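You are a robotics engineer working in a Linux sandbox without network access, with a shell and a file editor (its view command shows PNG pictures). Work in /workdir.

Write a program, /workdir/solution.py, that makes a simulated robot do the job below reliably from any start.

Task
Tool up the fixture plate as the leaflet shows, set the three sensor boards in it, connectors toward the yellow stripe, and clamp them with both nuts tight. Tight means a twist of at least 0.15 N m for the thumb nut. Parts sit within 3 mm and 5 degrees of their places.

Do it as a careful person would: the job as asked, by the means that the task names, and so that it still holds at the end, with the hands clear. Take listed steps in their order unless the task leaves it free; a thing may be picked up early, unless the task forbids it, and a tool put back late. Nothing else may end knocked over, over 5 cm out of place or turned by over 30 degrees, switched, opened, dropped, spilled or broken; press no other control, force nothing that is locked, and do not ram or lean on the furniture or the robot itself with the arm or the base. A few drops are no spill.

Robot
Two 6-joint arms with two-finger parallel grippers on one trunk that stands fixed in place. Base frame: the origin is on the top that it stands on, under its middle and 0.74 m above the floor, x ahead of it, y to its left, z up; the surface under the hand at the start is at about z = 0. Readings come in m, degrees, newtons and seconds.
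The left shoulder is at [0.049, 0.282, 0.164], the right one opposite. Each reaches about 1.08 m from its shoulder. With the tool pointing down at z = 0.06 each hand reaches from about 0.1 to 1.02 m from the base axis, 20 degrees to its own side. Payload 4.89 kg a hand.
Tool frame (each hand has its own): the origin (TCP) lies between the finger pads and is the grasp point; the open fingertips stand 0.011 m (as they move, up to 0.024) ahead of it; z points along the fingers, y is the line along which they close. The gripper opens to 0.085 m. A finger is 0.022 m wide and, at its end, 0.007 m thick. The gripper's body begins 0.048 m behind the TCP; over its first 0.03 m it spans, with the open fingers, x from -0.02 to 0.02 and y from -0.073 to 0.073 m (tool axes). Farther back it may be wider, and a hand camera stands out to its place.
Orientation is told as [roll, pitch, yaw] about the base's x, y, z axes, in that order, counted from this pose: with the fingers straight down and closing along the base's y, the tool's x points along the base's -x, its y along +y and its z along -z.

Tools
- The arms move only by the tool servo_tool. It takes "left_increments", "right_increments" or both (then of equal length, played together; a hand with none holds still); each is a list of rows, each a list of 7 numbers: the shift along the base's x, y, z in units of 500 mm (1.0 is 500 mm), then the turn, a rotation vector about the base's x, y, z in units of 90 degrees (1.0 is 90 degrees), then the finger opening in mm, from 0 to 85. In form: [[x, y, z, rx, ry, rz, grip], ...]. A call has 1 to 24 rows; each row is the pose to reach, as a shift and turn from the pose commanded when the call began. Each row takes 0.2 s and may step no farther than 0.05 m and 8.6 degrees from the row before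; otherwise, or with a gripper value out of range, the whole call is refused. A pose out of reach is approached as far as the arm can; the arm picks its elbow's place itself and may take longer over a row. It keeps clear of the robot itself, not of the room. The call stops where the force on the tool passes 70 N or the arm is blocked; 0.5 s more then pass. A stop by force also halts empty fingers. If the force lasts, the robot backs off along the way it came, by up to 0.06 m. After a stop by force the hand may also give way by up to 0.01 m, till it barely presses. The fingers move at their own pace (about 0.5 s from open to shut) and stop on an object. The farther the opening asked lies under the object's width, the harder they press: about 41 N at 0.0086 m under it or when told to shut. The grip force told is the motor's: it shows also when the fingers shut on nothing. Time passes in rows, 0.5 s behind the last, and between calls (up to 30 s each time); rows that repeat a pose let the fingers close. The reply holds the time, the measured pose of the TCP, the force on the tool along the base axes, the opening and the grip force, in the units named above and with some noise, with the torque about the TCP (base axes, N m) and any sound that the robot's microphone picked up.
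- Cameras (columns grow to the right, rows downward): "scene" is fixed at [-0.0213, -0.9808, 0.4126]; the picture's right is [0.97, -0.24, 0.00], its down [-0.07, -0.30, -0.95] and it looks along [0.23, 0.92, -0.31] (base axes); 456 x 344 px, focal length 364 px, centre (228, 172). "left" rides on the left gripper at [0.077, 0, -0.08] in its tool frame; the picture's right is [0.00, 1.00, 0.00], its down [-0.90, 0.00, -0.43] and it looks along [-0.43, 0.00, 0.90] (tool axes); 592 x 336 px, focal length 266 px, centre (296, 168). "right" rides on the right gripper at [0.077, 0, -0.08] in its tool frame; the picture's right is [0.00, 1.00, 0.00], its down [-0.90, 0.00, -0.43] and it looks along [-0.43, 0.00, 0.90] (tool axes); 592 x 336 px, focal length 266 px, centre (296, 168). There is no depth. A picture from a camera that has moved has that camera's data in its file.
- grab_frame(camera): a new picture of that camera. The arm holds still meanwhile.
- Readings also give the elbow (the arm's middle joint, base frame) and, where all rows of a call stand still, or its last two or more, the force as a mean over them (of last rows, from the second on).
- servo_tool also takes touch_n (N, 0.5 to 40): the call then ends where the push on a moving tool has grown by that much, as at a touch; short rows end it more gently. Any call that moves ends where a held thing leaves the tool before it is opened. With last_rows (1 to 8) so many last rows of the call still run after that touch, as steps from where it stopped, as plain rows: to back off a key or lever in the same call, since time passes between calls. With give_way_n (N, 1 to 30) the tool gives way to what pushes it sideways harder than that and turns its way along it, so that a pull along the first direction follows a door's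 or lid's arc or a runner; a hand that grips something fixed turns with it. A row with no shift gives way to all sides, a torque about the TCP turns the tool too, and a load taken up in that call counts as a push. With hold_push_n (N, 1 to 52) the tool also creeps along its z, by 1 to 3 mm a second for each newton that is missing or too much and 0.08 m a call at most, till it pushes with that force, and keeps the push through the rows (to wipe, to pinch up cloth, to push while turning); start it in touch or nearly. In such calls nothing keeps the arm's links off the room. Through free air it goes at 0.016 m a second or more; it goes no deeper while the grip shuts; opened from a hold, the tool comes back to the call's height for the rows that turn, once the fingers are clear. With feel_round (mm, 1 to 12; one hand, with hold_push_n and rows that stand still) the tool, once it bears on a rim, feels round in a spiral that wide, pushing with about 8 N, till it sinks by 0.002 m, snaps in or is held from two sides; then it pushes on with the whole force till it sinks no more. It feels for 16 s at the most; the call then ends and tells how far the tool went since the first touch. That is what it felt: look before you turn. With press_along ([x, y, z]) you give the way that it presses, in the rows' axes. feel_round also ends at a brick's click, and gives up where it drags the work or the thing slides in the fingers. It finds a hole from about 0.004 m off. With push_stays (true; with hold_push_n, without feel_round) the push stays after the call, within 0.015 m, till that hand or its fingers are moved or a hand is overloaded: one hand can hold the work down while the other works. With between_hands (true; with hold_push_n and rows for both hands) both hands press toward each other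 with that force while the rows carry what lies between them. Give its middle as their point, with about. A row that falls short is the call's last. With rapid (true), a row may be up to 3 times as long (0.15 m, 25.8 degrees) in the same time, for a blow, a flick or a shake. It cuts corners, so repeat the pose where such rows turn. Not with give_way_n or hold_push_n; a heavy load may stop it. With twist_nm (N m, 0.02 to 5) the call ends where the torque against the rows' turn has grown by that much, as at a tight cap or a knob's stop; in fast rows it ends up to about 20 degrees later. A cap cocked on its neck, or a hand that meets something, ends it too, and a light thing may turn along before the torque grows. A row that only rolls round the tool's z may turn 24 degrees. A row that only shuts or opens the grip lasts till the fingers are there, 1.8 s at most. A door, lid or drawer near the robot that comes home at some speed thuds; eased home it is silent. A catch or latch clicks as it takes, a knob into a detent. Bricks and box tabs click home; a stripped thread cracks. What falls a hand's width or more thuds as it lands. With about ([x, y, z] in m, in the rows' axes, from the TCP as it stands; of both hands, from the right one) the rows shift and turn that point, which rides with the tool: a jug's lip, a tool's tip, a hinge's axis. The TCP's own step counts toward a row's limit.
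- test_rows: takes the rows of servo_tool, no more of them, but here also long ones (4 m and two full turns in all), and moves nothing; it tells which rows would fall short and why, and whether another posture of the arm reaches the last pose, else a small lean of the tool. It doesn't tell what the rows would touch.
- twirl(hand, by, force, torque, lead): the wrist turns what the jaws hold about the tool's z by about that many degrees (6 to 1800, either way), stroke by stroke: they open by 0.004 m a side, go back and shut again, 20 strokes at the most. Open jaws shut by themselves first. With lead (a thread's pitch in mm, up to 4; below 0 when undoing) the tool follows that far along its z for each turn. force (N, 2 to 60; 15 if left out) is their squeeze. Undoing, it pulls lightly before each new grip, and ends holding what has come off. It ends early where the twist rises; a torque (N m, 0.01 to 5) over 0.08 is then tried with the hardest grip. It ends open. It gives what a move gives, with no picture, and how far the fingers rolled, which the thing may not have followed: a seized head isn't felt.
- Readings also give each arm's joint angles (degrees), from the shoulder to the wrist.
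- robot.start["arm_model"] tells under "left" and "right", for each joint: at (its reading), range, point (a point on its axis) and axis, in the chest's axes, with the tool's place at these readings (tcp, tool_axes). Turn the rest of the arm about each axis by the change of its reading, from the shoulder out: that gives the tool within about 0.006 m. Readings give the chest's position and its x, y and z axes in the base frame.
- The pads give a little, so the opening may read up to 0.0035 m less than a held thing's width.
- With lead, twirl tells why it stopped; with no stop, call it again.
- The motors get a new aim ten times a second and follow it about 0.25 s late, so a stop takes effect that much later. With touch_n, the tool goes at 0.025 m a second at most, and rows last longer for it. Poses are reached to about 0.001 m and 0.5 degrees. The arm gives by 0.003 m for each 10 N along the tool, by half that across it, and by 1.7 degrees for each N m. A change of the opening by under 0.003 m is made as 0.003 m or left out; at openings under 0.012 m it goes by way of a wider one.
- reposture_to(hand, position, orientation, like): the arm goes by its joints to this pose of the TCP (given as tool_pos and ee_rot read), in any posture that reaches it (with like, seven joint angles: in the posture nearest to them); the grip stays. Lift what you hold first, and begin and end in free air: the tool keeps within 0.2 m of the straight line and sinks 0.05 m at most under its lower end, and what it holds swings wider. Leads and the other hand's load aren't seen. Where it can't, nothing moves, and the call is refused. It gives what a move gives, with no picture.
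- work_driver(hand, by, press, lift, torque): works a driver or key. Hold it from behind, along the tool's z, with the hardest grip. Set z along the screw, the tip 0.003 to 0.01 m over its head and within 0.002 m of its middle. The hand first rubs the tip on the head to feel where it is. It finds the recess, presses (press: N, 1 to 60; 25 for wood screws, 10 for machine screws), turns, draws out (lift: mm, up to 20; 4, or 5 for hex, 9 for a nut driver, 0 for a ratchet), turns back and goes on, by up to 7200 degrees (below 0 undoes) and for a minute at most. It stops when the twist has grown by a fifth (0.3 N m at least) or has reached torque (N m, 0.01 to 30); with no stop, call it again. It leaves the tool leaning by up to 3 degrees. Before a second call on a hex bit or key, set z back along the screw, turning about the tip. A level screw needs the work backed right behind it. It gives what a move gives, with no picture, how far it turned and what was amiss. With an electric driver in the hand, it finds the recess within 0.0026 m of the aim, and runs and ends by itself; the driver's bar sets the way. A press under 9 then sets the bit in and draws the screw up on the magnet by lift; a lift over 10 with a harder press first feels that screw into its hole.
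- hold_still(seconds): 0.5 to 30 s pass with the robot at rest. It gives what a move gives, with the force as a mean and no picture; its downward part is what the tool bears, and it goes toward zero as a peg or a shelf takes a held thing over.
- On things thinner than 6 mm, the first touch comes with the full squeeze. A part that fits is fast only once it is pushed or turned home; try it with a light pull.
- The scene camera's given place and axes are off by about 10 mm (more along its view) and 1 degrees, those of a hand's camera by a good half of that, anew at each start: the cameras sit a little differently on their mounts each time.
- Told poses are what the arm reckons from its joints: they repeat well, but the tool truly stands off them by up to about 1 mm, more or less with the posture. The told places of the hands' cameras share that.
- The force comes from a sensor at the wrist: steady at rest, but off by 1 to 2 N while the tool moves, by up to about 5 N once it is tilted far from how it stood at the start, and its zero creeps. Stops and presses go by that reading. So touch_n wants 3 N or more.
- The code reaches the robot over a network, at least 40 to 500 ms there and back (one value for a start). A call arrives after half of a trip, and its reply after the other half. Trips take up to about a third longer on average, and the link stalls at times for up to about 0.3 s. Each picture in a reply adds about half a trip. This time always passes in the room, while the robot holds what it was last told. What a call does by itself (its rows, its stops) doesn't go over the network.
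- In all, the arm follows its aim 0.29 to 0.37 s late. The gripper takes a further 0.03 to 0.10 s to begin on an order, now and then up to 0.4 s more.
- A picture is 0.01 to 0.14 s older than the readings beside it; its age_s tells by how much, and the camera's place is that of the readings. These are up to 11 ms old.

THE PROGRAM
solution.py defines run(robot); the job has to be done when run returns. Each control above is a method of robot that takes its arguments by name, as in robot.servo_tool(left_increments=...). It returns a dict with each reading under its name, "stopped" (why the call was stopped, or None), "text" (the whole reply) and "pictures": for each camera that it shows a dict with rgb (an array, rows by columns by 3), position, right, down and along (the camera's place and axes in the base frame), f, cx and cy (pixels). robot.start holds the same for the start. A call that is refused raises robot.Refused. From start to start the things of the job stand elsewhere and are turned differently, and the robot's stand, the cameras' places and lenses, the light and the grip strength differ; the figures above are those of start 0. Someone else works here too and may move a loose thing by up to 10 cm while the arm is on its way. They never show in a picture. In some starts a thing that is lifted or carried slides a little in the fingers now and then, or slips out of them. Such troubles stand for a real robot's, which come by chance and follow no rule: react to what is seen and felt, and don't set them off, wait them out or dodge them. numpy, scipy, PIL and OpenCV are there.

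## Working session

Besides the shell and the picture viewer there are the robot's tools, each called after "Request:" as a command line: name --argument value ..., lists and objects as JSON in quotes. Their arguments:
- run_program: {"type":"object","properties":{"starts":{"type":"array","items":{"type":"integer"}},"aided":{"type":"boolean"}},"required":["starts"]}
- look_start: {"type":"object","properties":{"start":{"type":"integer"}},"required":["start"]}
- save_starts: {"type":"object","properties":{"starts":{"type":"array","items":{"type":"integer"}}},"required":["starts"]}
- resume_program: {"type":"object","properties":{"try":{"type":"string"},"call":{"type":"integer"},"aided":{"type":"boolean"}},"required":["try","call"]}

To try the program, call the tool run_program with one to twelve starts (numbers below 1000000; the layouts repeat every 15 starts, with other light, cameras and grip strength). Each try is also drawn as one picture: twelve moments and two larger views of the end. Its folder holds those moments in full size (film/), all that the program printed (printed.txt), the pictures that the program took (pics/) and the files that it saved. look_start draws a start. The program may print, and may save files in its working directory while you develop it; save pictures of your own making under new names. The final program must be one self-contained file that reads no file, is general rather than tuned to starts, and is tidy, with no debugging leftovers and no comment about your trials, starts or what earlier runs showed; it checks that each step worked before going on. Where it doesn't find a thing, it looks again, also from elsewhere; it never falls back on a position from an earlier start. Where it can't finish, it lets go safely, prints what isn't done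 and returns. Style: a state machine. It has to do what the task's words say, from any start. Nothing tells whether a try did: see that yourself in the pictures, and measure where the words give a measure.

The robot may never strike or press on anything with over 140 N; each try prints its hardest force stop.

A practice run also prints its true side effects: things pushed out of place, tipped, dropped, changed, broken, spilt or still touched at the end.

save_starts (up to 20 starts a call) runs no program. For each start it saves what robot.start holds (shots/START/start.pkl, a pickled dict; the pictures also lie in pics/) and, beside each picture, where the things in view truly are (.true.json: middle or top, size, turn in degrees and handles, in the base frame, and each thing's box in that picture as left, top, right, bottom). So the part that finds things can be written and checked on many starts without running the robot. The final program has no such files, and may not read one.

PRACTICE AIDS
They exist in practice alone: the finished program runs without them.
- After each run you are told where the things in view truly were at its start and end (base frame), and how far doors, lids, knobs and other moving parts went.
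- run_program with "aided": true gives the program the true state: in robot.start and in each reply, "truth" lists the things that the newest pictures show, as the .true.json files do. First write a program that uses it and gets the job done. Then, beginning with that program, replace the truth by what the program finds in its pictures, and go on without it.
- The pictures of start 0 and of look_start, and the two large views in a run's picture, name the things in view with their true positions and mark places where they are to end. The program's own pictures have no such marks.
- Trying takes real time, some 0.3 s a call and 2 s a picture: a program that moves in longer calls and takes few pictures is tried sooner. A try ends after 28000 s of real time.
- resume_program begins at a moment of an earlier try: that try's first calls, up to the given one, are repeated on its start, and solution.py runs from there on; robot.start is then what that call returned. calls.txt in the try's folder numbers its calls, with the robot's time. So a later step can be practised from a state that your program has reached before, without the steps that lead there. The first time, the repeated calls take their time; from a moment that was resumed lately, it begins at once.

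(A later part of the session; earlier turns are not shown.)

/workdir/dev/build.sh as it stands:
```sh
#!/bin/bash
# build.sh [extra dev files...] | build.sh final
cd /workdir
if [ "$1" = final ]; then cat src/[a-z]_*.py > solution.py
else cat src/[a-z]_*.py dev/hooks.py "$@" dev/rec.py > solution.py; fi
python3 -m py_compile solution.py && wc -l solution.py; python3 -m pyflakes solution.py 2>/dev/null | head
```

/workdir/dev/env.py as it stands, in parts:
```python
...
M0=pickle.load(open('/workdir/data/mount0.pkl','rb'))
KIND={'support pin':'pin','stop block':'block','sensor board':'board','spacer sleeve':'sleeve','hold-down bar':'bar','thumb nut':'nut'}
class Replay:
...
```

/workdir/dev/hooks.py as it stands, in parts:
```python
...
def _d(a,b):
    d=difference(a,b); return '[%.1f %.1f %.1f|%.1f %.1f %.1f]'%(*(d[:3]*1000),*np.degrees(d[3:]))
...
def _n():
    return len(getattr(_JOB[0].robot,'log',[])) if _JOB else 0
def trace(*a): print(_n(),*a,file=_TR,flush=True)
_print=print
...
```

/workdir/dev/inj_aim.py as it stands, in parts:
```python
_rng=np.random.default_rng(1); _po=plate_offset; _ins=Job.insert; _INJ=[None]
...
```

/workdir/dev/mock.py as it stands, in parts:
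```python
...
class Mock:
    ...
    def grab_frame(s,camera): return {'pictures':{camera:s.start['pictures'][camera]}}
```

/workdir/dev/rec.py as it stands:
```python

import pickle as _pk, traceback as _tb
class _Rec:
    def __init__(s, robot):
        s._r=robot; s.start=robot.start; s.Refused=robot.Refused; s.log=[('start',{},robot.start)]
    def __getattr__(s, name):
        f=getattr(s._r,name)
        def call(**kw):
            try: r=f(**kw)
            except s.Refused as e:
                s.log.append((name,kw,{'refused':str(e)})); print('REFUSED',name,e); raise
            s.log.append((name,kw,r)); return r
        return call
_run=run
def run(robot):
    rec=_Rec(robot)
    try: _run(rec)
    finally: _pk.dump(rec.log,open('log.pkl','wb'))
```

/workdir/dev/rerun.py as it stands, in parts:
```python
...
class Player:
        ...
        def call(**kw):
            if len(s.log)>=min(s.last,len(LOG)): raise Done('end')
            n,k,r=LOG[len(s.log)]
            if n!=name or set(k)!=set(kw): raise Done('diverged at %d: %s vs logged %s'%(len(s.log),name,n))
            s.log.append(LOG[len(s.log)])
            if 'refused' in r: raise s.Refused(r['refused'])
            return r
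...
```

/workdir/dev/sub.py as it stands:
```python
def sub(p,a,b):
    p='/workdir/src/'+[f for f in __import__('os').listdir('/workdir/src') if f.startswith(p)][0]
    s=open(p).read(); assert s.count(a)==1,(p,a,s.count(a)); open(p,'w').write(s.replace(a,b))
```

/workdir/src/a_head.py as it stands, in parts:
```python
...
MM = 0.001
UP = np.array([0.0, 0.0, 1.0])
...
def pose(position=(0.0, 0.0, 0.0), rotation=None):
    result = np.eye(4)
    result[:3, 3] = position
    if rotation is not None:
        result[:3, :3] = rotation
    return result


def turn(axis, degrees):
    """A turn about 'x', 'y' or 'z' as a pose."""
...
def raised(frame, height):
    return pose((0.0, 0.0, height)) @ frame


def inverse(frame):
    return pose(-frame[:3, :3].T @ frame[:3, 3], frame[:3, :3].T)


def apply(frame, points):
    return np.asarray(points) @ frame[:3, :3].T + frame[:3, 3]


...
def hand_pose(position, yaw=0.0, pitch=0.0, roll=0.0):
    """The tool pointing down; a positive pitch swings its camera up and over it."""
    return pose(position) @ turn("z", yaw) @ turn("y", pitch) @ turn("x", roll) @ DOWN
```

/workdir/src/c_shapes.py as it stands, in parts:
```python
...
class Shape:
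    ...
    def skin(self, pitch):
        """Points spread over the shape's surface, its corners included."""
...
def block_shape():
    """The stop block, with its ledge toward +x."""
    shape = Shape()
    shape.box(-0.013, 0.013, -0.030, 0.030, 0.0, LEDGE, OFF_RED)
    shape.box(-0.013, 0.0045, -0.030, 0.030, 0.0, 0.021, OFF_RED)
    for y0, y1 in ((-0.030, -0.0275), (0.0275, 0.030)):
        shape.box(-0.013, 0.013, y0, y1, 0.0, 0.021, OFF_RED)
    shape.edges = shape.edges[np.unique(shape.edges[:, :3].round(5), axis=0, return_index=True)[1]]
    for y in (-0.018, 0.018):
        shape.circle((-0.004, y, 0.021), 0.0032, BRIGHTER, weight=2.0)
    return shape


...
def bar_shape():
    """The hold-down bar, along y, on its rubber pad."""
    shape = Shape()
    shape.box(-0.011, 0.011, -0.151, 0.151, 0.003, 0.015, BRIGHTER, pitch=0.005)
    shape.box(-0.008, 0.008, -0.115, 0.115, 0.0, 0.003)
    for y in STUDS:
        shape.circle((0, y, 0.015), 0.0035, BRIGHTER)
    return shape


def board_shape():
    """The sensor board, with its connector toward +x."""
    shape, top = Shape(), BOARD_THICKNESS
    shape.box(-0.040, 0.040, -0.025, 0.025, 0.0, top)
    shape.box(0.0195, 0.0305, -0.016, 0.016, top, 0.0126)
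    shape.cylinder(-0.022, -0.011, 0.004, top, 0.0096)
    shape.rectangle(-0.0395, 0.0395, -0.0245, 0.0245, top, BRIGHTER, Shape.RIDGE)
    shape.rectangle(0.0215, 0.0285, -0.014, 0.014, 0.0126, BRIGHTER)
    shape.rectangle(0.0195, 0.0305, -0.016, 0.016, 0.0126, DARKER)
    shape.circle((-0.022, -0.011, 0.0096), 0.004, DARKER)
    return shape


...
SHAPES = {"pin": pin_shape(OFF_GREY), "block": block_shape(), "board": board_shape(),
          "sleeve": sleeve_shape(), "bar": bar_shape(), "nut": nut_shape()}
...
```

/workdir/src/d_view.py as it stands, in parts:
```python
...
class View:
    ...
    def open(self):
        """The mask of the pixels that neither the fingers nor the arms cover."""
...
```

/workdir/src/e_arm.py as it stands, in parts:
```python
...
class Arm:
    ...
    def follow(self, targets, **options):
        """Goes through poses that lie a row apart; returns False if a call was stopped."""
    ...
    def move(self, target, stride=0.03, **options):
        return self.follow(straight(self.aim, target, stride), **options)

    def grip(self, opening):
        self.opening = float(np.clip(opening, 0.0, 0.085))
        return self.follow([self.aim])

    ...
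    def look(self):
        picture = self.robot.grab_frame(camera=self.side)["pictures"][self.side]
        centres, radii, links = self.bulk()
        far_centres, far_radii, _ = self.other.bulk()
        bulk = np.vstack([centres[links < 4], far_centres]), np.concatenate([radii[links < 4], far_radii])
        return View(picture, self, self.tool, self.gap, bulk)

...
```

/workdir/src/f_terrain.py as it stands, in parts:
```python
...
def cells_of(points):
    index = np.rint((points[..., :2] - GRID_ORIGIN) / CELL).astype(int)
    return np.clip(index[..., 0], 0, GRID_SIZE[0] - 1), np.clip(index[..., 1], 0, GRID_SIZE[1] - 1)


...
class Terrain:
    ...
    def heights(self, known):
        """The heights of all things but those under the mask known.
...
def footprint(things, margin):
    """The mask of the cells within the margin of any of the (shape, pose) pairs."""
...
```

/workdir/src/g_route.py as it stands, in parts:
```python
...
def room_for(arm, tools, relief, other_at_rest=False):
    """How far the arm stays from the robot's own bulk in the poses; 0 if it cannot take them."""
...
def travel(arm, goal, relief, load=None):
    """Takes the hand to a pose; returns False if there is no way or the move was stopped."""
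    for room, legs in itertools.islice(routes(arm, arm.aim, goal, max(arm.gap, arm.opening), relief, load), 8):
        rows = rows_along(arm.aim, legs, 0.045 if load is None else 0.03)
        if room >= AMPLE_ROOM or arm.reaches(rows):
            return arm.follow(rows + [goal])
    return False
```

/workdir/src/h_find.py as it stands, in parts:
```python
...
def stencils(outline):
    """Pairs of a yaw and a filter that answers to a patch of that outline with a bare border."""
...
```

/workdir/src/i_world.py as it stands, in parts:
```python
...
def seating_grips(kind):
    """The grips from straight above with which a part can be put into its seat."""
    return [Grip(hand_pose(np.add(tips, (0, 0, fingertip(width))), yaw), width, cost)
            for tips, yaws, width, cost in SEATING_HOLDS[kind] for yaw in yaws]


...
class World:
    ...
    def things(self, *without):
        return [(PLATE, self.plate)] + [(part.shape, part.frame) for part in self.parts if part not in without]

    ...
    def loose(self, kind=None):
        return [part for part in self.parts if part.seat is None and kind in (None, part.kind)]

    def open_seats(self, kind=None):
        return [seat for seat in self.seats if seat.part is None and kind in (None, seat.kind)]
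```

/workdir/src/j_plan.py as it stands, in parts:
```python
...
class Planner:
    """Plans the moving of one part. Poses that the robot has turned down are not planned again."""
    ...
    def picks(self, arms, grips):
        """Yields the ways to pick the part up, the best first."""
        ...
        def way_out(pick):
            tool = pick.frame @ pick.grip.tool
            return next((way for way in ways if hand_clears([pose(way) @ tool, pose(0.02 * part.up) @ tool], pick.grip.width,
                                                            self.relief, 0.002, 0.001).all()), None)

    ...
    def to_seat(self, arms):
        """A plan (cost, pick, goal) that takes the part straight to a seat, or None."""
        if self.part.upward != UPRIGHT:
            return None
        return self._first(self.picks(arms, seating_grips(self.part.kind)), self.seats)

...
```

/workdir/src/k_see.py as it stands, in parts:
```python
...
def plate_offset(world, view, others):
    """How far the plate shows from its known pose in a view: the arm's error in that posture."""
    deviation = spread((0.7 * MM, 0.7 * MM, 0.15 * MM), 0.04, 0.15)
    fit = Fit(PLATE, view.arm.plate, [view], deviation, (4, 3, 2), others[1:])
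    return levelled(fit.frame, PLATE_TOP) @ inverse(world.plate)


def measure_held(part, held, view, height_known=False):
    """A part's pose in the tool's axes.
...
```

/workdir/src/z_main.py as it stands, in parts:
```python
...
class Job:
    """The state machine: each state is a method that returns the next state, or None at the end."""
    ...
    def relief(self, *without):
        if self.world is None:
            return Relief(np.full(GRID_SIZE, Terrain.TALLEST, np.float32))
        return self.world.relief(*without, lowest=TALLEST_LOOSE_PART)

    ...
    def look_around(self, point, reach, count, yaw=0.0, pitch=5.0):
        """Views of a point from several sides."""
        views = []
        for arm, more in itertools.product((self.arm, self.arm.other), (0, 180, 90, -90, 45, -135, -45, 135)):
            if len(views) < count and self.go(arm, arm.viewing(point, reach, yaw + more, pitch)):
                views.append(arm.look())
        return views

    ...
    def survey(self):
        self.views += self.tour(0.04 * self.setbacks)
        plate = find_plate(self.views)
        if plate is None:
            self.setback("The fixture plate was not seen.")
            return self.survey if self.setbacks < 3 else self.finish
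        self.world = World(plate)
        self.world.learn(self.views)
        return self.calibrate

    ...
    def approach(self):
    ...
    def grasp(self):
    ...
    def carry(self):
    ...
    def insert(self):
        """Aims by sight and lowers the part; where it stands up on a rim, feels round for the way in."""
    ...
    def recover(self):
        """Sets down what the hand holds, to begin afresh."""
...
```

View /workdir/dev/a.png

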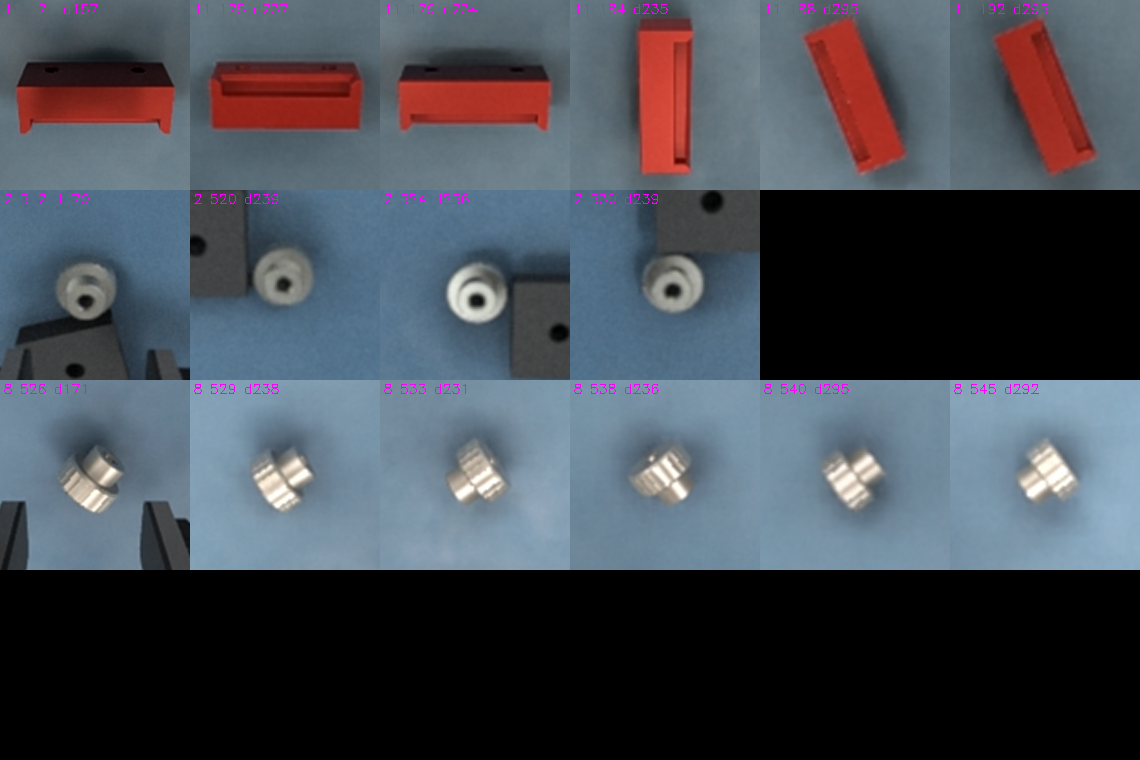

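```bash
cd /workdir
cat > dev/exp_drop.py <<'E'

import os as _os, re as _re
_START=int((_re.findall(r'start(\d+)',_os.getcwd()) or ['-1'])[-1]); trace('cwd',_os.getcwd())
_KIND={'support pin':'pin','stop block':'block','sensor board':'board','spacer sleeve':'sleeve','hold-down bar':'bar','thumb nut':'nut'}
_STAGE={16:0,18:5,19:9,20:12,24:15,27:-1}.get(_START,0); _rng=np.random.default_rng(abs(_START)); _SAMPLES=[]
_choose=Job.choose
def _take(self,part):
    self.pick=next(Planner(self.world,part,self.refused).picks((self.arm,self.arm.other),seating_grips(part.kind)),None)
    if self.pick is None: return False
    for _ in range(2):
        if self.approach().__name__=='grasp': break
    else: return False
    if self.grasp().__name__!='carry': return False
    arm=self.arm
    if self.pick.way_out.any(): arm.move(pose(self.pick.way_out+MM*UP)@arm.aim,0.004)
    arm.move(pose(0.015*part.up)@arm.aim,0.008); return True
def _drops(self):
    w=self.world; on_plate=0; todo=list(w.loose()); _rng.shuffle(todo); nxt=w.open_seats()[0].kind
    todo.sort(key=lambda p:(p.kind=='bar' and nxt!='bar',p.kind!=nxt)); extra=[]
    for part in todo[:11]:
        if not _take(self,part): continue
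        arm=self.arm; load=apply(self.held,part.shape.skin(0.008)); rel=self.relief(part); ok=False
        for _ in range(60):
            if on_plate<5 or part.kind=='bar': p=apply(w.plate,[_rng.uniform(-0.06,0.06),_rng.uniform(-0.13,0.13) if part.kind!='bar' else 0.02,0])
            else: p=np.array([_rng.uniform(0.2,0.55),_rng.uniform(-0.3,0.4),0])
            if part.kind!='bar' and any(np.hypot(*(p[:2]-e[:2]))<0.07 for e in extra): continue
            if on_plate>=5 and part.kind!='bar' and w.relief(part).heights[cells_of(p+np.array([[a,b,0] for a in(-.04,0,.04) for b in(-.04,0,.04)]))].max()>0: continue
            goal=hand_pose((p[0],p[1],_rng.uniform(0.125,0.14)),_rng.uniform(-120,120))
            if room_for(arm,[goal],rel)>0.04 and travel(arm,goal,rel,load): ok=True; break
        if not ok: trace('no place'); self.recover()(); continue
        before=[(t['name'],t['centre']) for t in (self.robot.grab_frame(camera=arm.side).get('truth') or [])]
        arm.grip(arm.gap+0.008); self.held=None; arm.move(raised(arm.aim,0.05)); w.parts.remove(part); n0=_n()
        self.look_around(np.append(p[:2],0.03),0.30,4,pitch=15.0); n1=_n()
        known=[q.middle for q in w.parts]+extra
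        cands=[t for n,kw,r in self.robot.log[n0:] for t in r.get('truth') or [] if _KIND.get(t['name'])==part.kind and all(np.linalg.norm(np.subtract(t['centre'],k))>0.008 for k in known)]
        if not cands: trace('not seen',part.kind); continue
        t=min(cands[::-1],key=lambda t:round(np.linalg.norm(np.subtract(t['centre'][:2],p[:2])),2)); c=np.array(t['centre'],float)
        self.look_around(c+_rng.normal(0,0.004,3),0.30 if part.kind=='bar' else 0.20,5,_rng.uniform(0,90),28.0)
        _SAMPLES.append(dict(kind=part.kind,at=p,calls=(n0,n1,_n()),truth=t,plate=w.plate,parts=[(q.kind,q.frame,q.seat is not None) for q in w.parts],extra=list(extra),scenery=w.scenery.astype(np.float16)))
        _print(part.kind,np.round(p[:2],3),t['centre'],t['tilt']); _pickle.dump(_SAMPLES,open('samples.pkl','wb'))
        extra.append(c); on_plate+=c[2]>0.04
        w.scenery=np.maximum(w.scenery,footprint([(SHAPES['nut'],pose(c))],0.03 if part.kind in('block','board') else 0.005)*np.float32(c[2]+0.015))
    return self.finish
def _nuts(self):
    w=self.world; part=w.loose('nut')[0]
    plans=[p for q in w.loose('nut') if (p:=Planner(w,q,[]).to_seat(self.arms))]
    _,self.pick,self.goal=min(plans,key=lambda p:p[0]); self.arm=self.pick.arm; part=self.pick.part
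    self.approach(); self.grasp(); self.carry(); arm=self.arm
    def say(tag): trace(tag,_d(arm.tool,target),arm.force,arm.torque,(arm.stopped or '')[28:90])
    view=arm.look(); self.held=measure_held(part,self.held,view)
    target=plate_offset(w,view,w.things(part)+[(part.shape,view.tool@self.held)])@self.goal.frame@inverse(self.held)
    for off,ang,feel,roll in [(0,0,0,60),(0,0,0,120),(0,0,1,120),(1.5,0,0,120),(1.5,90,0,120),(2.5,180,0,120),(2.5,270,0,120),(2.5,180,1,120),(2.5,270,1,120),(3.5,45,0,120),(3.5,45,1,120),(3.5,225,1,120),(1.5,180,0,120),(1.5,270,0,120)]:
        trace('--- off',off,ang,'feel',feel,'roll',roll)
        t=pose(off*MM*turn('z',ang)[:3,0])@target
        arm.move(raised(t,0.014),0.005); arm.move(raised(t,0.0),0.0025,touch_n=8.0); say('touch')
        if feel: arm.follow([arm.aim]*2,hold_push_n=9.0,feel_round=4.0); say('feel')
        a=arm.aim; arm.follow([a@turn('z',r) for r in range(20,roll+1,20)],hold_push_n=8.0); say('roll')
        a=arm.aim; arm.follow([raised(a,z*MM) for z in (1,2,3,4,5)],touch_n=5.0); say('pull')
        if arm.stopped:
            a=arm.aim; arm.follow([a@turn('z',-r) for r in range(20,roll+61,20)]); say('unroll')
            a=arm.aim; arm.follow([raised(a,z*MM) for z in (1,2,3,4,5,6)],touch_n=5.0); say('pull2')
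            if arm.stopped:
                a=arm.aim; arm.follow([a@turn('z',-r) for r in range(20,121,20)]); a=arm.aim; arm.follow([raised(a,z*MM) for z in (1,2,3,4,5,6)],touch_n=5.0); say('pull3')
        arm.move(raised(arm.aim,0.006),0.005); arm.move(raised(target,0.02),0.005); trace('gap',arm.gap)
        measure_held(part,self.held,arm.look(),True)
    self.recover()(); return _drops(self)
@functools.wraps(_choose)
def _ch(self):
    if _STAGE<0: return _nuts(self)
    if sum(s.part is not None for s in self.world.seats)>=_STAGE and self.held is None: return _drops(self)
    return _choose(self)
Job.choose=_ch
E
dev/build.sh dev/exp_drop.py; ls -la runs/023_start7; free -m
```

```text
2125 solution.py
total 62692
drwxr-xr-x  4 agent agent     4096 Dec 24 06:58 .
drwxr-xr-x 61 agent agent     4096 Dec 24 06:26 ..
-rw-r--r--  1 agent agent      787 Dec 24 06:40 cal.pkl
-rw-r--r--  1 agent agent     9560 Jan  1  1970 calls.txt
drwxr-xr-x  2 agent agent     4096 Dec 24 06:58 film
-rw-r--r--  1 agent agent  1423190 Jan  1  1970 film.png
-rw-r--r--  1 agent agent 62595328 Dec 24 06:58 log.pkl
drwxr-xr-x  2 agent agent    12288 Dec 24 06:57 pics
-rw-r--r--  1 agent agent      125 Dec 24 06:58 printed.txt
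-rw-r--r--  1 agent agent   102087 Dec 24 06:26 solution.py
-rw-r--r--  1 agent agent    20278 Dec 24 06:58 trace.txt
               total        used        free      shared  buff/cache   available
Mem:            3984         367        3126          13         716        3617
Swap:              0           0           0
```

```bash
cd /workdir && python3 - <<'E'
import sys; sys.path.insert(0,'dev')
from sub import sub
sub('h_','''    yaws, filters = zip(*stencils(outline))
    responses = np.array([cv2.filter2D(share, -1, f, borderType=cv2.BORDER_CONSTANT) for f in filters])
    best, found = responses.max(axis=0) * area, []
''','''    best, yaws, found = np.zeros_like(share), np.zeros_like(share), []
    for yaw, stencil in stencils(outline):
        response = cv2.filter2D(share, -1, stencil, borderType=cv2.BORDER_CONSTANT) * area
        best, yaws = np.maximum(best, response), np.where(response > best, np.float32(yaw), yaws)
''')
sub('h_','yaws[responses[:, row, column].argmax()]))','float(yaws[row, column])))')
E
dev/build.sh dev/exp_drop.py
```

```text
2126 solution.py
```

Request:
run_program --starts '[16,18,19,20,24,27]' --aided true

```text
start 16: the program ran to its end; ended at 1063 s after 413 calls; force stops 0; side effects: none; picture: runs/024_start16/film.png
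truly, at the start (base frame, m): support pin middle [0.579, -0.353, 0.012], turned -86.0 degrees; stop block middle [0.432, -0.17, 0.011], turned 107.0 degrees; stop block middle [0.356, 0.186, 0.011], turned -53.0 degrees; sensor board middle [0.151, 0.275, 0.006], turned 129.0 degrees; stop block middle [0.375, 0.393, 0.011], turned 65.0 degrees; stop block middle [0.481, -0.023, 0.011], turned 141.0 degrees; sensor board middle [0.467, 0.338, 0.006], turned -114.0 degrees; support pin middle [0.399, -0.345, 0.012], turned 19.0 degrees; stop block middle [0.449, 0.257, 0.011], turned 174.0 degrees; stop block middle [0.37, 0.269, 0.011], turned -113.0 degrees; sensor board middle [0.212, 0.094, 0.024], turned -117.0 degrees; hold-down bar middle [0.448, -0.398, 0.008], turned -180.0 degrees; spacer sleeve middle [0.198, -0.37, 0.01], turned -110.0 degrees; thumb nut middle [0.164, -0.215, 0.01], turned 15.0 degrees; thumb nut middle [0.43, -0.537, 0.01], turned -112.0 degrees; leaflet middle [0.641, -0.105, 0.133], turned -91.0 degrees
truly, at the end (base frame, m): stop block middle [0.179, 0.067, 0.011], turned -111.0 degrees; stop block middle [0.337, -0.02, 0.053], turned 9.0 degrees; stop block middle [0.375, 0.393, 0.011], turned 65.0 degrees; stop block middle [0.437, -0.089, 0.011], turned 55.0 degrees; sensor board middle [0.467, 0.338, 0.006], turned -114.0 degrees; support pin middle [0.261, -0.09, 0.049], turned 130.0 degrees; stop block middle [0.449, 0.257, 0.011], turned 174.0 degrees; stop block middle [0.37, 0.269, 0.011], turned -113.0 degrees; sensor board middle [0.225, 0.175, 0.022], turned -87.0 degrees; hold-down bar middle [0.448, -0.398, 0.008], turned -180.0 degrees; spacer sleeve middle [0.289, -0.249, 0.052], turned 50.0 degrees; thumb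 nut middle [0.299, -0.165, 0.052], turned -23.0 degrees; thumb nut middle [0.353, -0.097, 0.052], turned -47.0 degrees
pin [ 0.26 -0.09] [0.261, -0.09, 0.049] 90
nut [ 0.36 -0.19] [0.359, -0.192, 0.052] 3
nut [ 0.33 -0.12] [0.353, -0.097, 0.052] 180
sleeve [ 0.29 -0.26] [0.289, -0.249, 0.052] 0
block [ 0.25 -0.01] [0.179, 0.067, 0.011] 180
block [ 0.34 -0.02] [0.337, -0.02, 0.053] 0
block [ 0.44 -0.09] [0.437, -0.089, 0.011] 0
414 Not done: 3 x pin not set, 6 x block not set, 3 x board not set, 2 x sleeve not set, 1 x bar not set, 2 x nut not set

start 18: the program ran to its end; ended at 441 s after 183 calls; force stops 0; side effects: none; picture: runs/024_start18/film.png
truly, at the start (base frame, m): support pin middle [0.315, -0.449, 0.012], turned -123.0 degrees; stop block middle [0.405, 0.122, 0.011], turned -24.0 degrees; sensor board middle [0.295, 0.113, 0.006], turned -3.0 degrees; support pin middle [0.363, -0.503, 0.012], turned 1.0 degrees; stop block middle [0.199, 0.415, 0.011], turned -111.0 degrees; stop block middle [0.362, 0.257, 0.011], turned -83.0 degrees; sensor board middle [0.139, 0.244, 0.009], turned -148.0 degrees; support pin middle [0.274, -0.32, 0.012], turned 27.0 degrees; stop block middle [0.283, 0.41, 0.011], turned -8.0 degrees; stop block middle [0.452, 0.391, 0.011], turned 98.0 degrees; sensor board middle [0.402, 0.07, 0.006], turned 75.0 degrees; hold-down bar middle [0.388, -0.153, 0.008], turned -101.0 degrees; spacer sleeve middle [0.048, -0.243, 0.01], turned 127.0 degrees; spacer sleeve middle [0.445, -0.34, 0.01], turned -65.0 degrees; thumb nut middle [0.234, -0.594, 0.01], turned -49.0 degrees; leaflet middle [0.579, -0.03, 0.133], turned -91.0 degrees
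truly, at the end (base frame, m): support pin middle [0.255, -0.09, 0.044], turned -169.0 degrees; stop block middle [0.405, 0.122, 0.011], turned -24.0 degrees; sensor board middle [0.295, 0.113, 0.006], turned -3.0 degrees; stop block middle [0.199, 0.415, 0.011], turned -111.0 degrees; stop block middle [0.362, 0.257, 0.011], turned -83.0 degrees; sensor board middle [0.139, 0.244, 0.009], turned -148.0 degrees; support pin middle [0.255, -0.172, 0.044], turned 27.0 degrees; stop block middle [0.45, 0.329, 0.011], turned 105.0 degrees; sensor board middle [0.402, 0.07, 0.006], turned 75.0 degrees; hold-down bar middle [0.388, -0.153, 0.008], turned -101.0 degrees; spacer sleeve middle [0.445, -0.34, 0.01], turned -65.0 degrees; thumb nut middle [0.204, -0.307, 0.01], turned -171.0 degrees; thumb nut middle [0.234, -0.594, 0.01], turned -49.0 degrees; black antistatic tote middle [0.56, 0.34, 0.028], turned -90.0 degrees; board rest middle [0.215, 0.23, 0.009], turned -90.0 degrees; price list book middle [0.56, 0.77, 0.008], turned -86.0 degrees
106 No way was found to carry a pin.
156 A block does not show under the hand.
158 A block does not show under the hand.
160 A block does not show under the hand.
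162 A block does not show under the hand.
164 A block does not show under the hand.
166 A block does not show under the hand.
168 A block does not show under the hand.
170 A block does not show under the hand.
172 A block does not show under the hand.
174 A block does not show under the hand.
176 A block does not show under the hand.
178 A block does not show under the hand.
180 A block does not show under the hand.
182 A block does not show under the hand.
184 A block does not show under the hand.
184 Not done: 6 x block not set, 3 x board not set, 2 x sleeve not set, 1 x bar not set, 2 x nut not set

start 19: the program ran to its end; ended at 1609 s after 580 calls; force stops 0; side effects: none; picture: runs/024_start19/film.png
truly, at the start (base frame, m): support pin middle [0.259, -0.39, 0.012], turned -173.0 degrees; stop block middle [0.103, -0.131, 0.011], turned 117.0 degrees; sensor board middle [0.243, 0.263, 0.02], turned -104.0 degrees; support pin middle [0.381, -0.485, 0.012], turned -127.0 degrees; stop block middle [0.195, 0.219, 0.011], turned 117.0 degrees; stop block middle [0.167, 0.077, 0.011], turned -140.0 degrees; sensor board middle [0.183, 0.135, 0.009], turned -108.0 degrees; support pin middle [0.31, -0.544, 0.012], turned -159.0 degrees; stop block middle [0.416, 0.332, 0.011], turned -9.0 degrees; stop block middle [0.16, 0.301, 0.011], turned 63.0 degrees; sensor board middle [0.487, 0.082, 0.006], turned -17.0 degrees; hold-down bar middle [0.252, -0.331, 0.008], turned 2.0 degrees; spacer sleeve middle [0.376, -0.412, 0.01], turned -31.0 degrees; spacer sleeve middle [0.318, -0.421, 0.01], turned 91.0 degrees; thumb nut middle [0.432, -0.283, 0.01], turned -176.0 degrees; thumb nut middle [0.444, -0.418, 0.01], turned 133.0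 degrees
truly, at the end (base frame, m): stop block middle [0.352, -0.222, 0.053], turned 90.0 degrees; stop block middle [0.258, -0.222, 0.053], turned -90.0 degrees; sensor board middle [0.301, -0.168, 0.057], turned -135.0 degrees; stop block middle [0.352, -0.058, 0.053], turned 90.0 degrees; stop block middle [0.352, -0.14, 0.053], turned 90.0 degrees; stop block middle [0.258, -0.14, 0.053], turned -90.0 degrees; stop block middle [0.258, -0.058, 0.053], turned -90.0 degrees; sensor board middle [0.282, -0.064, 0.067], turned -97.0 degrees; hold-down bar middle [0.252, -0.331, 0.008], turned 2.0 degrees; spacer sleeve middle [0.392, 0.069, 0.01], turned -73.0 degrees; spacer sleeve middle [0.359, -0.113, 0.073], turned 113.0 degrees; thumb nut middle [0.307, -0.256, 0.054], turned -129.0 degrees; thumb nut middle [0.459, 0.099, 0.01], turned 94.0 degrees
158 A block does not show under the hand.
169 A block is not where it was.
board [ 0.28 -0.08] [0.282, -0.064, 0.067] 9
board [ 0.3  -0.15] [0.3, -0.19, 0.056] 12
board [ 0.34 -0.13] [0.301, -0.168, 0.057] 164
nut [ 0.31 -0.26] [0.307, -0.256, 0.054] 58
sleeve [ 0.36 -0.11] [0.359, -0.113, 0.073] 0
sleeve [0.37 0.06] [0.392, 0.069, 0.01] 0
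581 Not done: 3 x board not set, 2 x sleeve not set, 1 x bar not set, 2 x nut not set

start 20: the program ran to its end; ended at 1192 s after 481 calls; force stops 0; side effects: none; picture: runs/024_start20/film.png
truly, at the start (base frame, m): support pin middle [0.495, -0.463, 0.012], turned -11.0 degrees; stop block middle [0.4, 0.385, 0.011], turned -137.0 degrees; stop block middle [0.456, 0.164, 0.011], turned 1.0 degrees; sensor board middle [0.18, 0.256, 0.006], turned 3.0 degrees; support pin middle [0.449, -0.442, 0.012], turned 38.0 degrees; stop block middle [0.447, -0.055, 0.011], turned -103.0 degrees; stop block middle [0.353, 0.194, 0.011], turned 158.0 degrees; sensor board middle [0.435, 0.062, 0.006], turned 48.0 degrees; support pin middle [0.351, -0.595, 0.012], turned 141.0 degrees; stop block middle [0.489, 0.275, 0.011], turned -29.0 degrees; stop block middle [0.383, 0.271, 0.011], turned 83.0 degrees; sensor board middle [0.293, 0.352, 0.009], turned 125.0 degrees; hold-down bar middle [0.349, -0.361, 0.008], turned -12.0 degrees; thumb nut middle [0.353, -0.518, 0.01], turned 142.0 degrees; leaflet middle [0.625, -0.129, 0.133], turned -91.0 degrees; board rest middle [0.264, 0.191, 0.009], turned -90.0 degrees
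truly, at the end (base frame, m): stop block middle [0.258, -0.058, 0.053], turned -89.0 degrees; stop block middle [0.352, -0.058, 0.053], turned 90.0 degrees; sensor board middle [0.305, -0.14, 0.062], turned -90.0 degrees; stop block middle [0.258, -0.14, 0.053], turned -90.0 degrees; stop block middle [0.352, -0.14, 0.053], turned 90.0 degrees; sensor board middle [0.306, -0.222, 0.062], turned -90.0 degrees; stop block middle [0.258, -0.222, 0.053], turned -90.0 degrees; stop block middle [0.352, -0.222, 0.053], turned 90.0 degrees; sensor board middle [0.306, -0.057, 0.062], turned -90.0 degrees; hold-down bar middle [0.169, -0.136, 0.008], turned 84.0 degrees; thumb nut middle [0.28, -0.181, 0.055], turned -20.0 degrees; thumb nut middle [0.301, -0.095, 0.055], turned -15.0 degrees
sleeve [ 0.26 -0.13] [0.259, -0.134, 0.073] 0
nut [ 0.32 -0.2 ] [0.28, -0.181, 0.055] 90
nut [ 0.33 -0.11] [0.301, -0.095, 0.055] 90
bar [ 0.28 -0.12] [0.169, -0.136, 0.008] 180
482 Not done: 2 x sleeve not set, 1 x bar not set, 2 x nut not set

start 24: the program ran to its end; ended at 1078 s after 465 calls; force stops 0; side effects: none; picture: runs/024_start24/film.png
truly, at the start (base frame, m): support pin middle [0.393, -0.193, 0.012], turned -169.0 degrees; stop block middle [0.383, 0.625, 0.011], turned 50.0 degrees; stop block middle [0.462, 0.242, 0.011], turned -141.0 degrees; sensor board middle [0.31, 0.405, 0.025], turned 128.0 degrees; support pin middle [0.334, -0.143, 0.012], turned -83.0 degrees; stop block middle [0.415, 0.481, 0.011], turned -179.0 degrees; stop block middle [0.259, 0.654, 0.011], turned 2.0 degrees; sensor board middle [0.176, 0.246, 0.006], turned -89.0 degrees; support pin middle [0.377, -0.141, 0.012], turned -104.0 degrees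; stop block middle [0.55, 0.411, 0.011], turned 118.0 degrees; stop block middle [0.443, 0.527, 0.011], turned 174.0 degrees; sensor board middle [0.44, 0.373, 0.006], turned 9.0 degrees; hold-down bar middle [0.457, 0.009, 0.008], turned 83.0 degrees; spacer sleeve middle [0.163, -0.091, 0.01], turned -1.0 degrees; spacer sleeve middle [0.261, -0.057, 0.01], turned 118.0 degrees; thumb nut middle [0.087, -0.21, 0.01], turned 104.0 degrees
truly, at the end (base frame, m): stop block middle [0.258, 0.078, 0.053], turned -90.0 degrees; stop block middle [0.258, 0.16, 0.053], turned -90.0 degrees; sensor board middle [0.306, 0.16, 0.062], turned -91.0 degrees; stop block middle [0.352, 0.242, 0.053], turned 90.0 degrees; stop block middle [0.258, 0.242, 0.053], turned -90.0 degrees; sensor board middle [0.305, 0.242, 0.062], turned -90.0 degrees; stop block middle [0.352, 0.16, 0.053], turned 90.0 degrees; stop block middle [0.352, 0.078, 0.053], turned 90.0 degrees; sensor board middle [0.305, 0.078, 0.062], turned -90.0 degrees; hold-down bar middle [0.305, 0.16, 0.066], turned 90.0 degrees; spacer sleeve middle [0.305, 0.023, 0.052], turned 118.0 degrees; thumb nut middle [0.278, -0.02, 0.012], turned 90.0 degrees; thumb nut middle [0.278, 0.179, 0.072], turned -83.0 degrees
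283 board (174.8 246.2 -0.7|y0.8 t0.4) right w32 o42 lean0 c34+6 -> ASIDE (140.0 100.0 0.0|y-75.0 t0.0)
nut [0.29 0.18] [0.278, 0.179, 0.072] 95
nut [0.36 0.04] [0.278, -0.02, 0.012] 58
466 Not done: 2 x nut not set

start 27: the program ran to its end; ended at 1216 s after 491 calls; force stops 0; side effects: none; picture: runs/024_start27/film.png
truly, at the start (base frame, m): support pin middle [0.384, -0.154, 0.012], turned -98.0 degrees; stop block middle [0.444, 0.207, 0.011], turned -133.0 degrees; sensor board middle [0.298, 0.381, 0.006], turned 99.0 degrees; support pin middle [0.298, -0.574, 0.012], turned 168.0 degrees; stop block middle [0.411, -0.004, 0.011], turned -71.0 degrees; stop block middle [0.346, 0.128, 0.011], turned 147.0 degrees; support pin middle [0.31, -0.393, 0.012], turned -54.0 degrees; stop block middle [0.352, 0.231, 0.011], turned 49.0 degrees; stop block middle [0.439, 0.102, 0.011], turned -37.0 degrees; sensor board middle [0.427, 0.354, 0.006], turned -9.0 degrees; hold-down bar middle [0.092, -0.287, 0.008], turned 163.0 degrees; spacer sleeve middle [0.431, -0.395, 0.01], turned -160.0 degrees; spacer sleeve middle [0.286, -0.471, 0.01], turned -94.0 degrees; thumb nut middle [0.303, -0.304, 0.01], turned 47.0 degrees; thumb nut middle [0.393, -0.231, 0.01], turned -161.0 degrees; leaflet middle [0.591, -0.059, 0.133], turned -90.0 degrees
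truly, at the end (base frame, m): support pin middle [0.309, -0.081, 0.049], turned 70.0 degrees; stop block middle [0.444, 0.207, 0.011], turned -133.0 degrees; sensor board middle [0.244, -0.039, 0.048], turned -157.0 degrees; support pin middle [0.247, -0.611, 0.007], turned 129.0 degrees; stop block middle [0.439, -0.095, 0.011], turned 163.0 degrees; stop block middle [0.346, 0.127, 0.011], turned 147.0 degrees; support pin middle [0.221, -0.181, 0.049], turned 101.0 degrees; stop block middle [0.292, 0.018, 0.053], turned -134.0 degrees; stop block middle [0.439, 0.102, 0.011], turned -37.0 degrees; sensor board middle [0.427, 0.354, 0.006], turned -9.0 degrees; hold-down bar middle [0.092, -0.287, 0.008], turned 163.0 degrees; spacer sleeve middle [0.431, -0.395, 0.01], turned -160.0 degrees; spacer sleeve middle [0.286, -0.471, 0.01], turned -94.0 degrees; thumb nut middle [0.297, -0.163, 0.052], turned 117.0 degrees; thumb nut middle [0.255, -0.227, 0.085], turned -129.0 degrees; board rest middle [0.215, 0.23, 0.009], turned -90.0 degrees
201 A nut slipped out of the fingers.
pin [ 0.24 -0.17] [0.221, -0.181, 0.049] 90
256 A pin does not show under the hand.
259 A pin does not show under the hand.
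pin [ 0.29 -0.1 ] [0.309, -0.081, 0.049] 90
block [0.21 0.01] [0.292, 0.018, 0.053] 0
nut [ 0.3  -0.16] [0.297, -0.163, 0.052] 3
board [ 0.24 -0.05] [0.244, -0.039, 0.048] 0
block [ 0.44 -0.1 ] [0.439, -0.095, 0.011] 0
492 The right hand did not get to a block.
492 The right hand did not get to a block.
492 Not done: 3 x pin not set, 6 x block not set, 3 x board not set, 2 x sleeve not set, 1 x bar not set, 2 x nut not set
```

```bash
cd /workdir
awk '/--- off/{f=1} f' runs/024_start27/trace.txt | cut -c1-170 | head -100
```

```text
94 --- off 0 0 feel 0 roll 60
96 touch [-0.1 0.4 6.0|-0.2 -0.2 0.2] [-0.4 -0.1  0.6] [ 0.02 -0.08  0.04] : the force on the tool changed by as much as was asked; the c
97 roll [0.0 0.3 5.8|-0.2 -0.0 -59.9] [-0.7  1.9  7.6] [0.04 0.03 0.04] 
98 pull [0.0 0.3 5.9|-0.1 0.0 -60.0] [ 0.4  0.5 -0.1] [0.   0.06 0.03] : the force on the tool changed by as much as was asked; the c
99 unroll [-0.1 0.3 6.0|-0.1 0.0 59.8] [ 0.1 -0.2  0.7] [0.02 0.01 0.02] 
100 pull2 [0.1 0.4 11.7|-0.1 0.0 59.9] [-0.2  0.6 -0.3] [-0.08 -0.02  0.  ] 
102 gap 0.0252
103     measure_held sup 0.70 n 18 [0.1 0.0 -0.0|-0.0 -0.4 0.0]
103 --- off 0 0 feel 0 roll 120
105 touch [0.1 0.1 6.1|0.1 -0.2 0.1] [0.5 0.  1.9] [0.02 0.05 0.04] : the force on the tool changed by as much as was asked; the c
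106 roll [0.3 0.1 5.7|-0.1 0.2 -119.8] [-1.   1.9  8.4] [-0.03 -0.04  0.04] 
107 pull [0.3 0.1 5.7|0.0 0.2 -120.0] [ 0.3  3.2 -2.3] [-0.19 -0.16  0.03] 
109 gap 0.0
110     measure_held sup 0.54 n 9 [0.8 0.0 -0.0|-0.0 0.0 -0.0]
110 --- off 0 0 feel 1 roll 120
112 touch [-0.4 -0.4 17.3|-0.2 0.0 -0.1] [0.4 0.  1.5] [-0.02  0.02  0.02] : the force on the tool changed by as much as was asked; the c
113     feel [-4.8 0.2 -0.3|-0.1 -0.3 0.0] [ 1.9 -3.6  7.6] {'stopped': None, 'time_s': 276.5, 'the left tool went since the first touch': [-0.0049, 0.0003, 0.0]}
113 feel [-5.2 -0.2 17.0|-0.3 -0.3 -0.1] [ 1.9 -3.6  7.6] [-0.12 -0.04  0.01] 
114 roll [-5.7 2.0 16.8|0.3 -0.4 -119.8] [1.4 1.4 9.3] [0.08 0.02 0.04] 
115 pull [-6.7 2.2 18.8|0.2 -0.4 -119.9] [ 0.1  0.5 -0.2] [-0.06  0.01  0.  ] 
117 gap 0.0
118     measure_held sup 0.60 n 15 [5.8 0.0 0.1|-0.0 0.1 -0.0]
118 --- off 1.5 0 feel 0 roll 120
120 touch [0.1 -0.5 16.8|0.1 -0.0 0.0] [-0.1  0.   1.6] [-0.02  0.    0.01] : the force on the tool changed by as much as was asked; the c
121 roll [-0.2 -0.9 16.7|-0.6 0.1 -119.8] [-4.   0.7  7.5] [-0.05  0.12  0.04] 
122 pull [1.0 -0.9 18.2|-0.2 0.6 -120.0] [0.8 0.  0.5] [0.01 0.12 0.  ] 
124 gap 0.0
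125     measure_held sup 0.53 n 7 [-0.9 -0.0 0.0|0.0 -0.0 0.0]
125 --- off 1.5 90 feel 0 roll 120
127 touch [0.2 0.9 16.6|-0.1 -0.0 -0.3] [-0.4  0.   1. ] [-0.03 -0.05  0.02] : the force on the tool changed by as much as was asked; the c
128 roll [0.4 1.1 16.3|-0.4 -0.6 -119.9] [ 0.1 -0.9  6.9] [ 0.   -0.05  0.02] 
129 pull [0.0 1.8 17.7|-0.6 -0.4 -119.9] [-0.6  0.3  0.6] [-0.05 -0.09 -0.01] 
131 gap 0.0
132     measure_held sup 0.63 n 8 [-1.2 0.0 -0.0|-0.0 -0.0 -0.0]
132 --- off 2.5 180 feel 0 roll 120
134 touch [-2.0 -0.1 16.3|-0.3 -0.1 0.0] [0.6 0.1 2.2] [-0.03 -0.03  0.01] : the force on the tool changed by as much as was asked; the c
135 roll [-1.5 1.1 16.2|0.2 0.2 -119.7] [2.7 3.2 9.5] [0.08 0.04 0.04] 
136 pull [-2.9 0.5 17.2|0.0 0.2 -119.9] [0.2 0.2 0.4] [-0.03  0.04  0.01] 
138 gap 0.0
139     measure_held sup 0.61 n 10 [0.9 0.0 0.0|-0.0 -0.0 -0.0]
139 --- off 2.5 270 feel 0 roll 120
141 touch [-0.4 -2.8 16.0|0.1 -0.1 -0.2] [-0.2  0.8  1.7] [-0.05 -0.03  0.02] : the force on the tool changed by as much as was asked; the c
142 roll [-1.0 -2.7 15.7|-0.3 0.4 -120.5] [-3.8  3.2  8.4] [-0.01 -0.02  0.03] 
143 pull [-0.5 -2.9 17.3|-0.2 0.2 -120.4] [-0.2  0.1  0.8] [-0.02 -0.04  0.  ] 
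145 gap 0.0
146     measure_held sup 0.56 n 10 [0.5 0.0 0.0|-0.0 0.0 -0.0]
146 --- off 2.5 180 feel 1 roll 120
148 touch [-1.9 -0.1 15.9|-0.2 -0.1 0.0] [0.3 0.  1.5] [-0.03 -0.05  0.01] : the force on the tool changed by as much as was asked; the c
149     feel [5.0 -0.5 -0.1|0.2 -0.0 -0.0] [-2.2  6.2  9.4] {'stopped': None, 'time_s': 350.2, 'the left tool went since the first touch': [0.0052, -0.0008, -0.0001]}
149 feel [3.1 -0.6 15.8|0.1 -0.1 0.0] [-2.2  6.2  9.4] [0.02 0.05 0.01] 
150 roll [1.4 -2.4 15.3|-0.6 0.2 -119.9] [-6.3  1.5  9.7] [0.05 0.06 0.04] 
151 pull [3.0 -1.8 17.5|-0.4 0.2 -120.0] [0.1 0.2 0.4] [-0.03  0.02  0.  ] 
153 gap 0.0
154     measure_held sup 0.54 n 9 [0.8 0.0 0.0|-0.0 0.0 -0.0]
154 --- off 2.5 270 feel 1 roll 120
156 touch [0.0 -1.8 15.5|0.0 0.2 -0.2] [0.5 0.7 1.5] [-0.12  0.05  0.01] : the force on the tool changed by as much as was asked; the c
157     feel [-1.8 2.1 0.0|-0.4 -0.1 -0.1] [ 0.  -3.4  8.3] {'stopped': None, 'time_s': 379.1, 'the left tool went since the first touch': [-0.002, 0.0025, 0.0]}
157 feel [-1.8 0.3 15.5|-0.4 0.1 -0.3] [ 0.  -3.4  8.3] [-0.13  0.01 -0.03] 
158 roll [-1.7 2.6 15.2|-0.4 -0.7 -120.0] [2.2 0.8 8.6] [0.02 0.04 0.03] 
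159 pull [-1.8 2.8 17.3|-0.4 -0.6 -119.9] [-0.1  0.4  0.4] [-0.06 -0.01 -0.01] 
161 gap 0.0
162     measure_held sup 0.56 n 10 [0.8 0.0 0.0|-0.0 0.0 -0.0]
162 --- off 3.5 45 feel 0 roll 120
164 touch [1.7 2.0 15.4|-0.1 -0.0 -0.3] [-0.5  0.   1.1] [-0.04 -0.06  0.01] : the force on the tool changed by as much as was asked; the c
165 roll [1.6 1.2 14.8|-0.2 -0.3 -119.8] [-1.5 -1.2  8.7] [-0.09  0.09  0.03] 
166 pull [2.1 2.6 15.6|0.0 -0.0 -119.8] [0.4 1.  0.5] [-0.15  0.06  0.  ] 
168 gap 0.0
169     measure_held sup 0.56 n 10 [0.4 -0.0 0.0|0.0 -0.0 0.0]
169 --- off 3.5 45 feel 1 roll 120
171 touch [2.1 2.3 14.8|-0.1 -0.0 -0.2] [0.2 0.  1.7] [-0.03  0.08  0.02] : the force on the tool changed by as much as was asked; the c
172     feel [1.9 4.2 0.0|-0.2 0.1 0.0] [-5.  -0.3  8.8] {'stopped': None, 'time_s': 418.9, 'the left tool went since the first touch': [0.0018, 0.0039, -0.0001]}
172 feel [4.0 6.5 14.8|-0.3 0.1 -0.2] [-5.  -0.3  8.8] [ 0.05  0.05 -0.02] 
173 roll [5.8 6.5 14.6|-0.7 -0.5 -120.1] [ 0.2 -2.4  8. ] [-0.06 -0.05  0.04] 
174 pull [5.6 7.4 16.3|-0.7 -0.3 -120.2] [-0.3  0.5  0.6] [-0.08 -0.05  0.01] 
176 gap 0.0
177     measure_held sup 0.53 n 13 [5.3 -0.0 0.1|0.0 0.1 0.0]
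177 --- off 3.5 225 feel 1 roll 120
179 touch [-2.4 -2.0 14.7|-0.1 -0.0 -0.2] [0.7 0.3 2. ] [0.01 0.06 0.01] : the force on the tool changed by as much as was asked; the c
180     feel [2.1 2.8 -0.2|-0.2 0.1 -0.1] [-4.4  1.2  9.8] {'stopped': None, 'time_s': 447.6, 'the left tool went since the first touch': [0.002, 0.0025, 0.0]}
180 feel [-0.3 0.8 14.5|-0.3 0.1 -0.3] [-4.4  1.2  9.8] [-0.03  0.05  0.  ] 
181 roll [0.6 0.5 14.2|-0.2 -0.4 -119.9] [-1.3  1.9  7.9] [ 0.07 -0.04  0.03] 
182 pull [1.0 1.0 16.1|-0.2 -0.4 -120.0] [-0.6 -0.6  0.6] [ 0.07 -0.08 -0.01] 
184 gap 0.0
185     measure_held sup 0.57 n 13 [1.8 0.0 0.0|-0.0 0.0 0.0]
185 --- off 1.5 180 feel 0 roll 120
187 touch [-0.7 -0.1 14.1|-0.0 -0.3 -0.4] [0.3 0.8 1.8] [-0.16 -0.06  0.01] : the force on the tool changed by as much as was asked; the c
188 roll [-0.6 0.1 13.8|-0.1 -0.0 -120.2] [1.1 3.6 7.8] [-0.1   0.06  0.01] 
189 pull [-1.9 0.3 15.8|-0.1 0.1 -120.2] [0.1 0.4 0.9] [-0.05  0.02 -0.01] 
191 gap 0.0
192     measure_held sup 0.54 n 9 [0.4 -0.0 -0.0|0.0 0.0 -0.0]
192 --- off 1.5 270 feel 0 roll 120
194 touch [0.1 -1.3 14.0|-0.0 -0.1 0.1] [0.4 0.7 1.4] [-0.09  0.04  0.02] : the force on the tool changed by as much as was asked; the c
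195 roll [-0.6 -0.9 13.7|-0.3 0.3 -119.8] [-4.1  3.3  8.2] [-0.01 -0.06  0.03] 
196 pull [-0.2 -1.6 13.6|-0.2 0.2 -119.8] [-0.4 -0.2  1.7] [-0.06 -0.06  0.  ] : the force on the tool changed by as much as was asked; the c
197 unroll [-0.4 -1.5 13.6|0.3 -0.1 60.1] [0.  0.8 0.2] [-0.12  0.01  0.  ] 
198 pull2 [-0.5 -1.5 20.0|0.3 -0.1 60.0] [0.3 0.  0.6] [ 0.    0.05 -0.01] 
200 gap 0.0
201     measure_held sup 0.67 n 15 [2.8 0.0 0.0|-0.0 0.0 -0.0]
201 recover  
## 201 A nut slipped out of the fingers.
```

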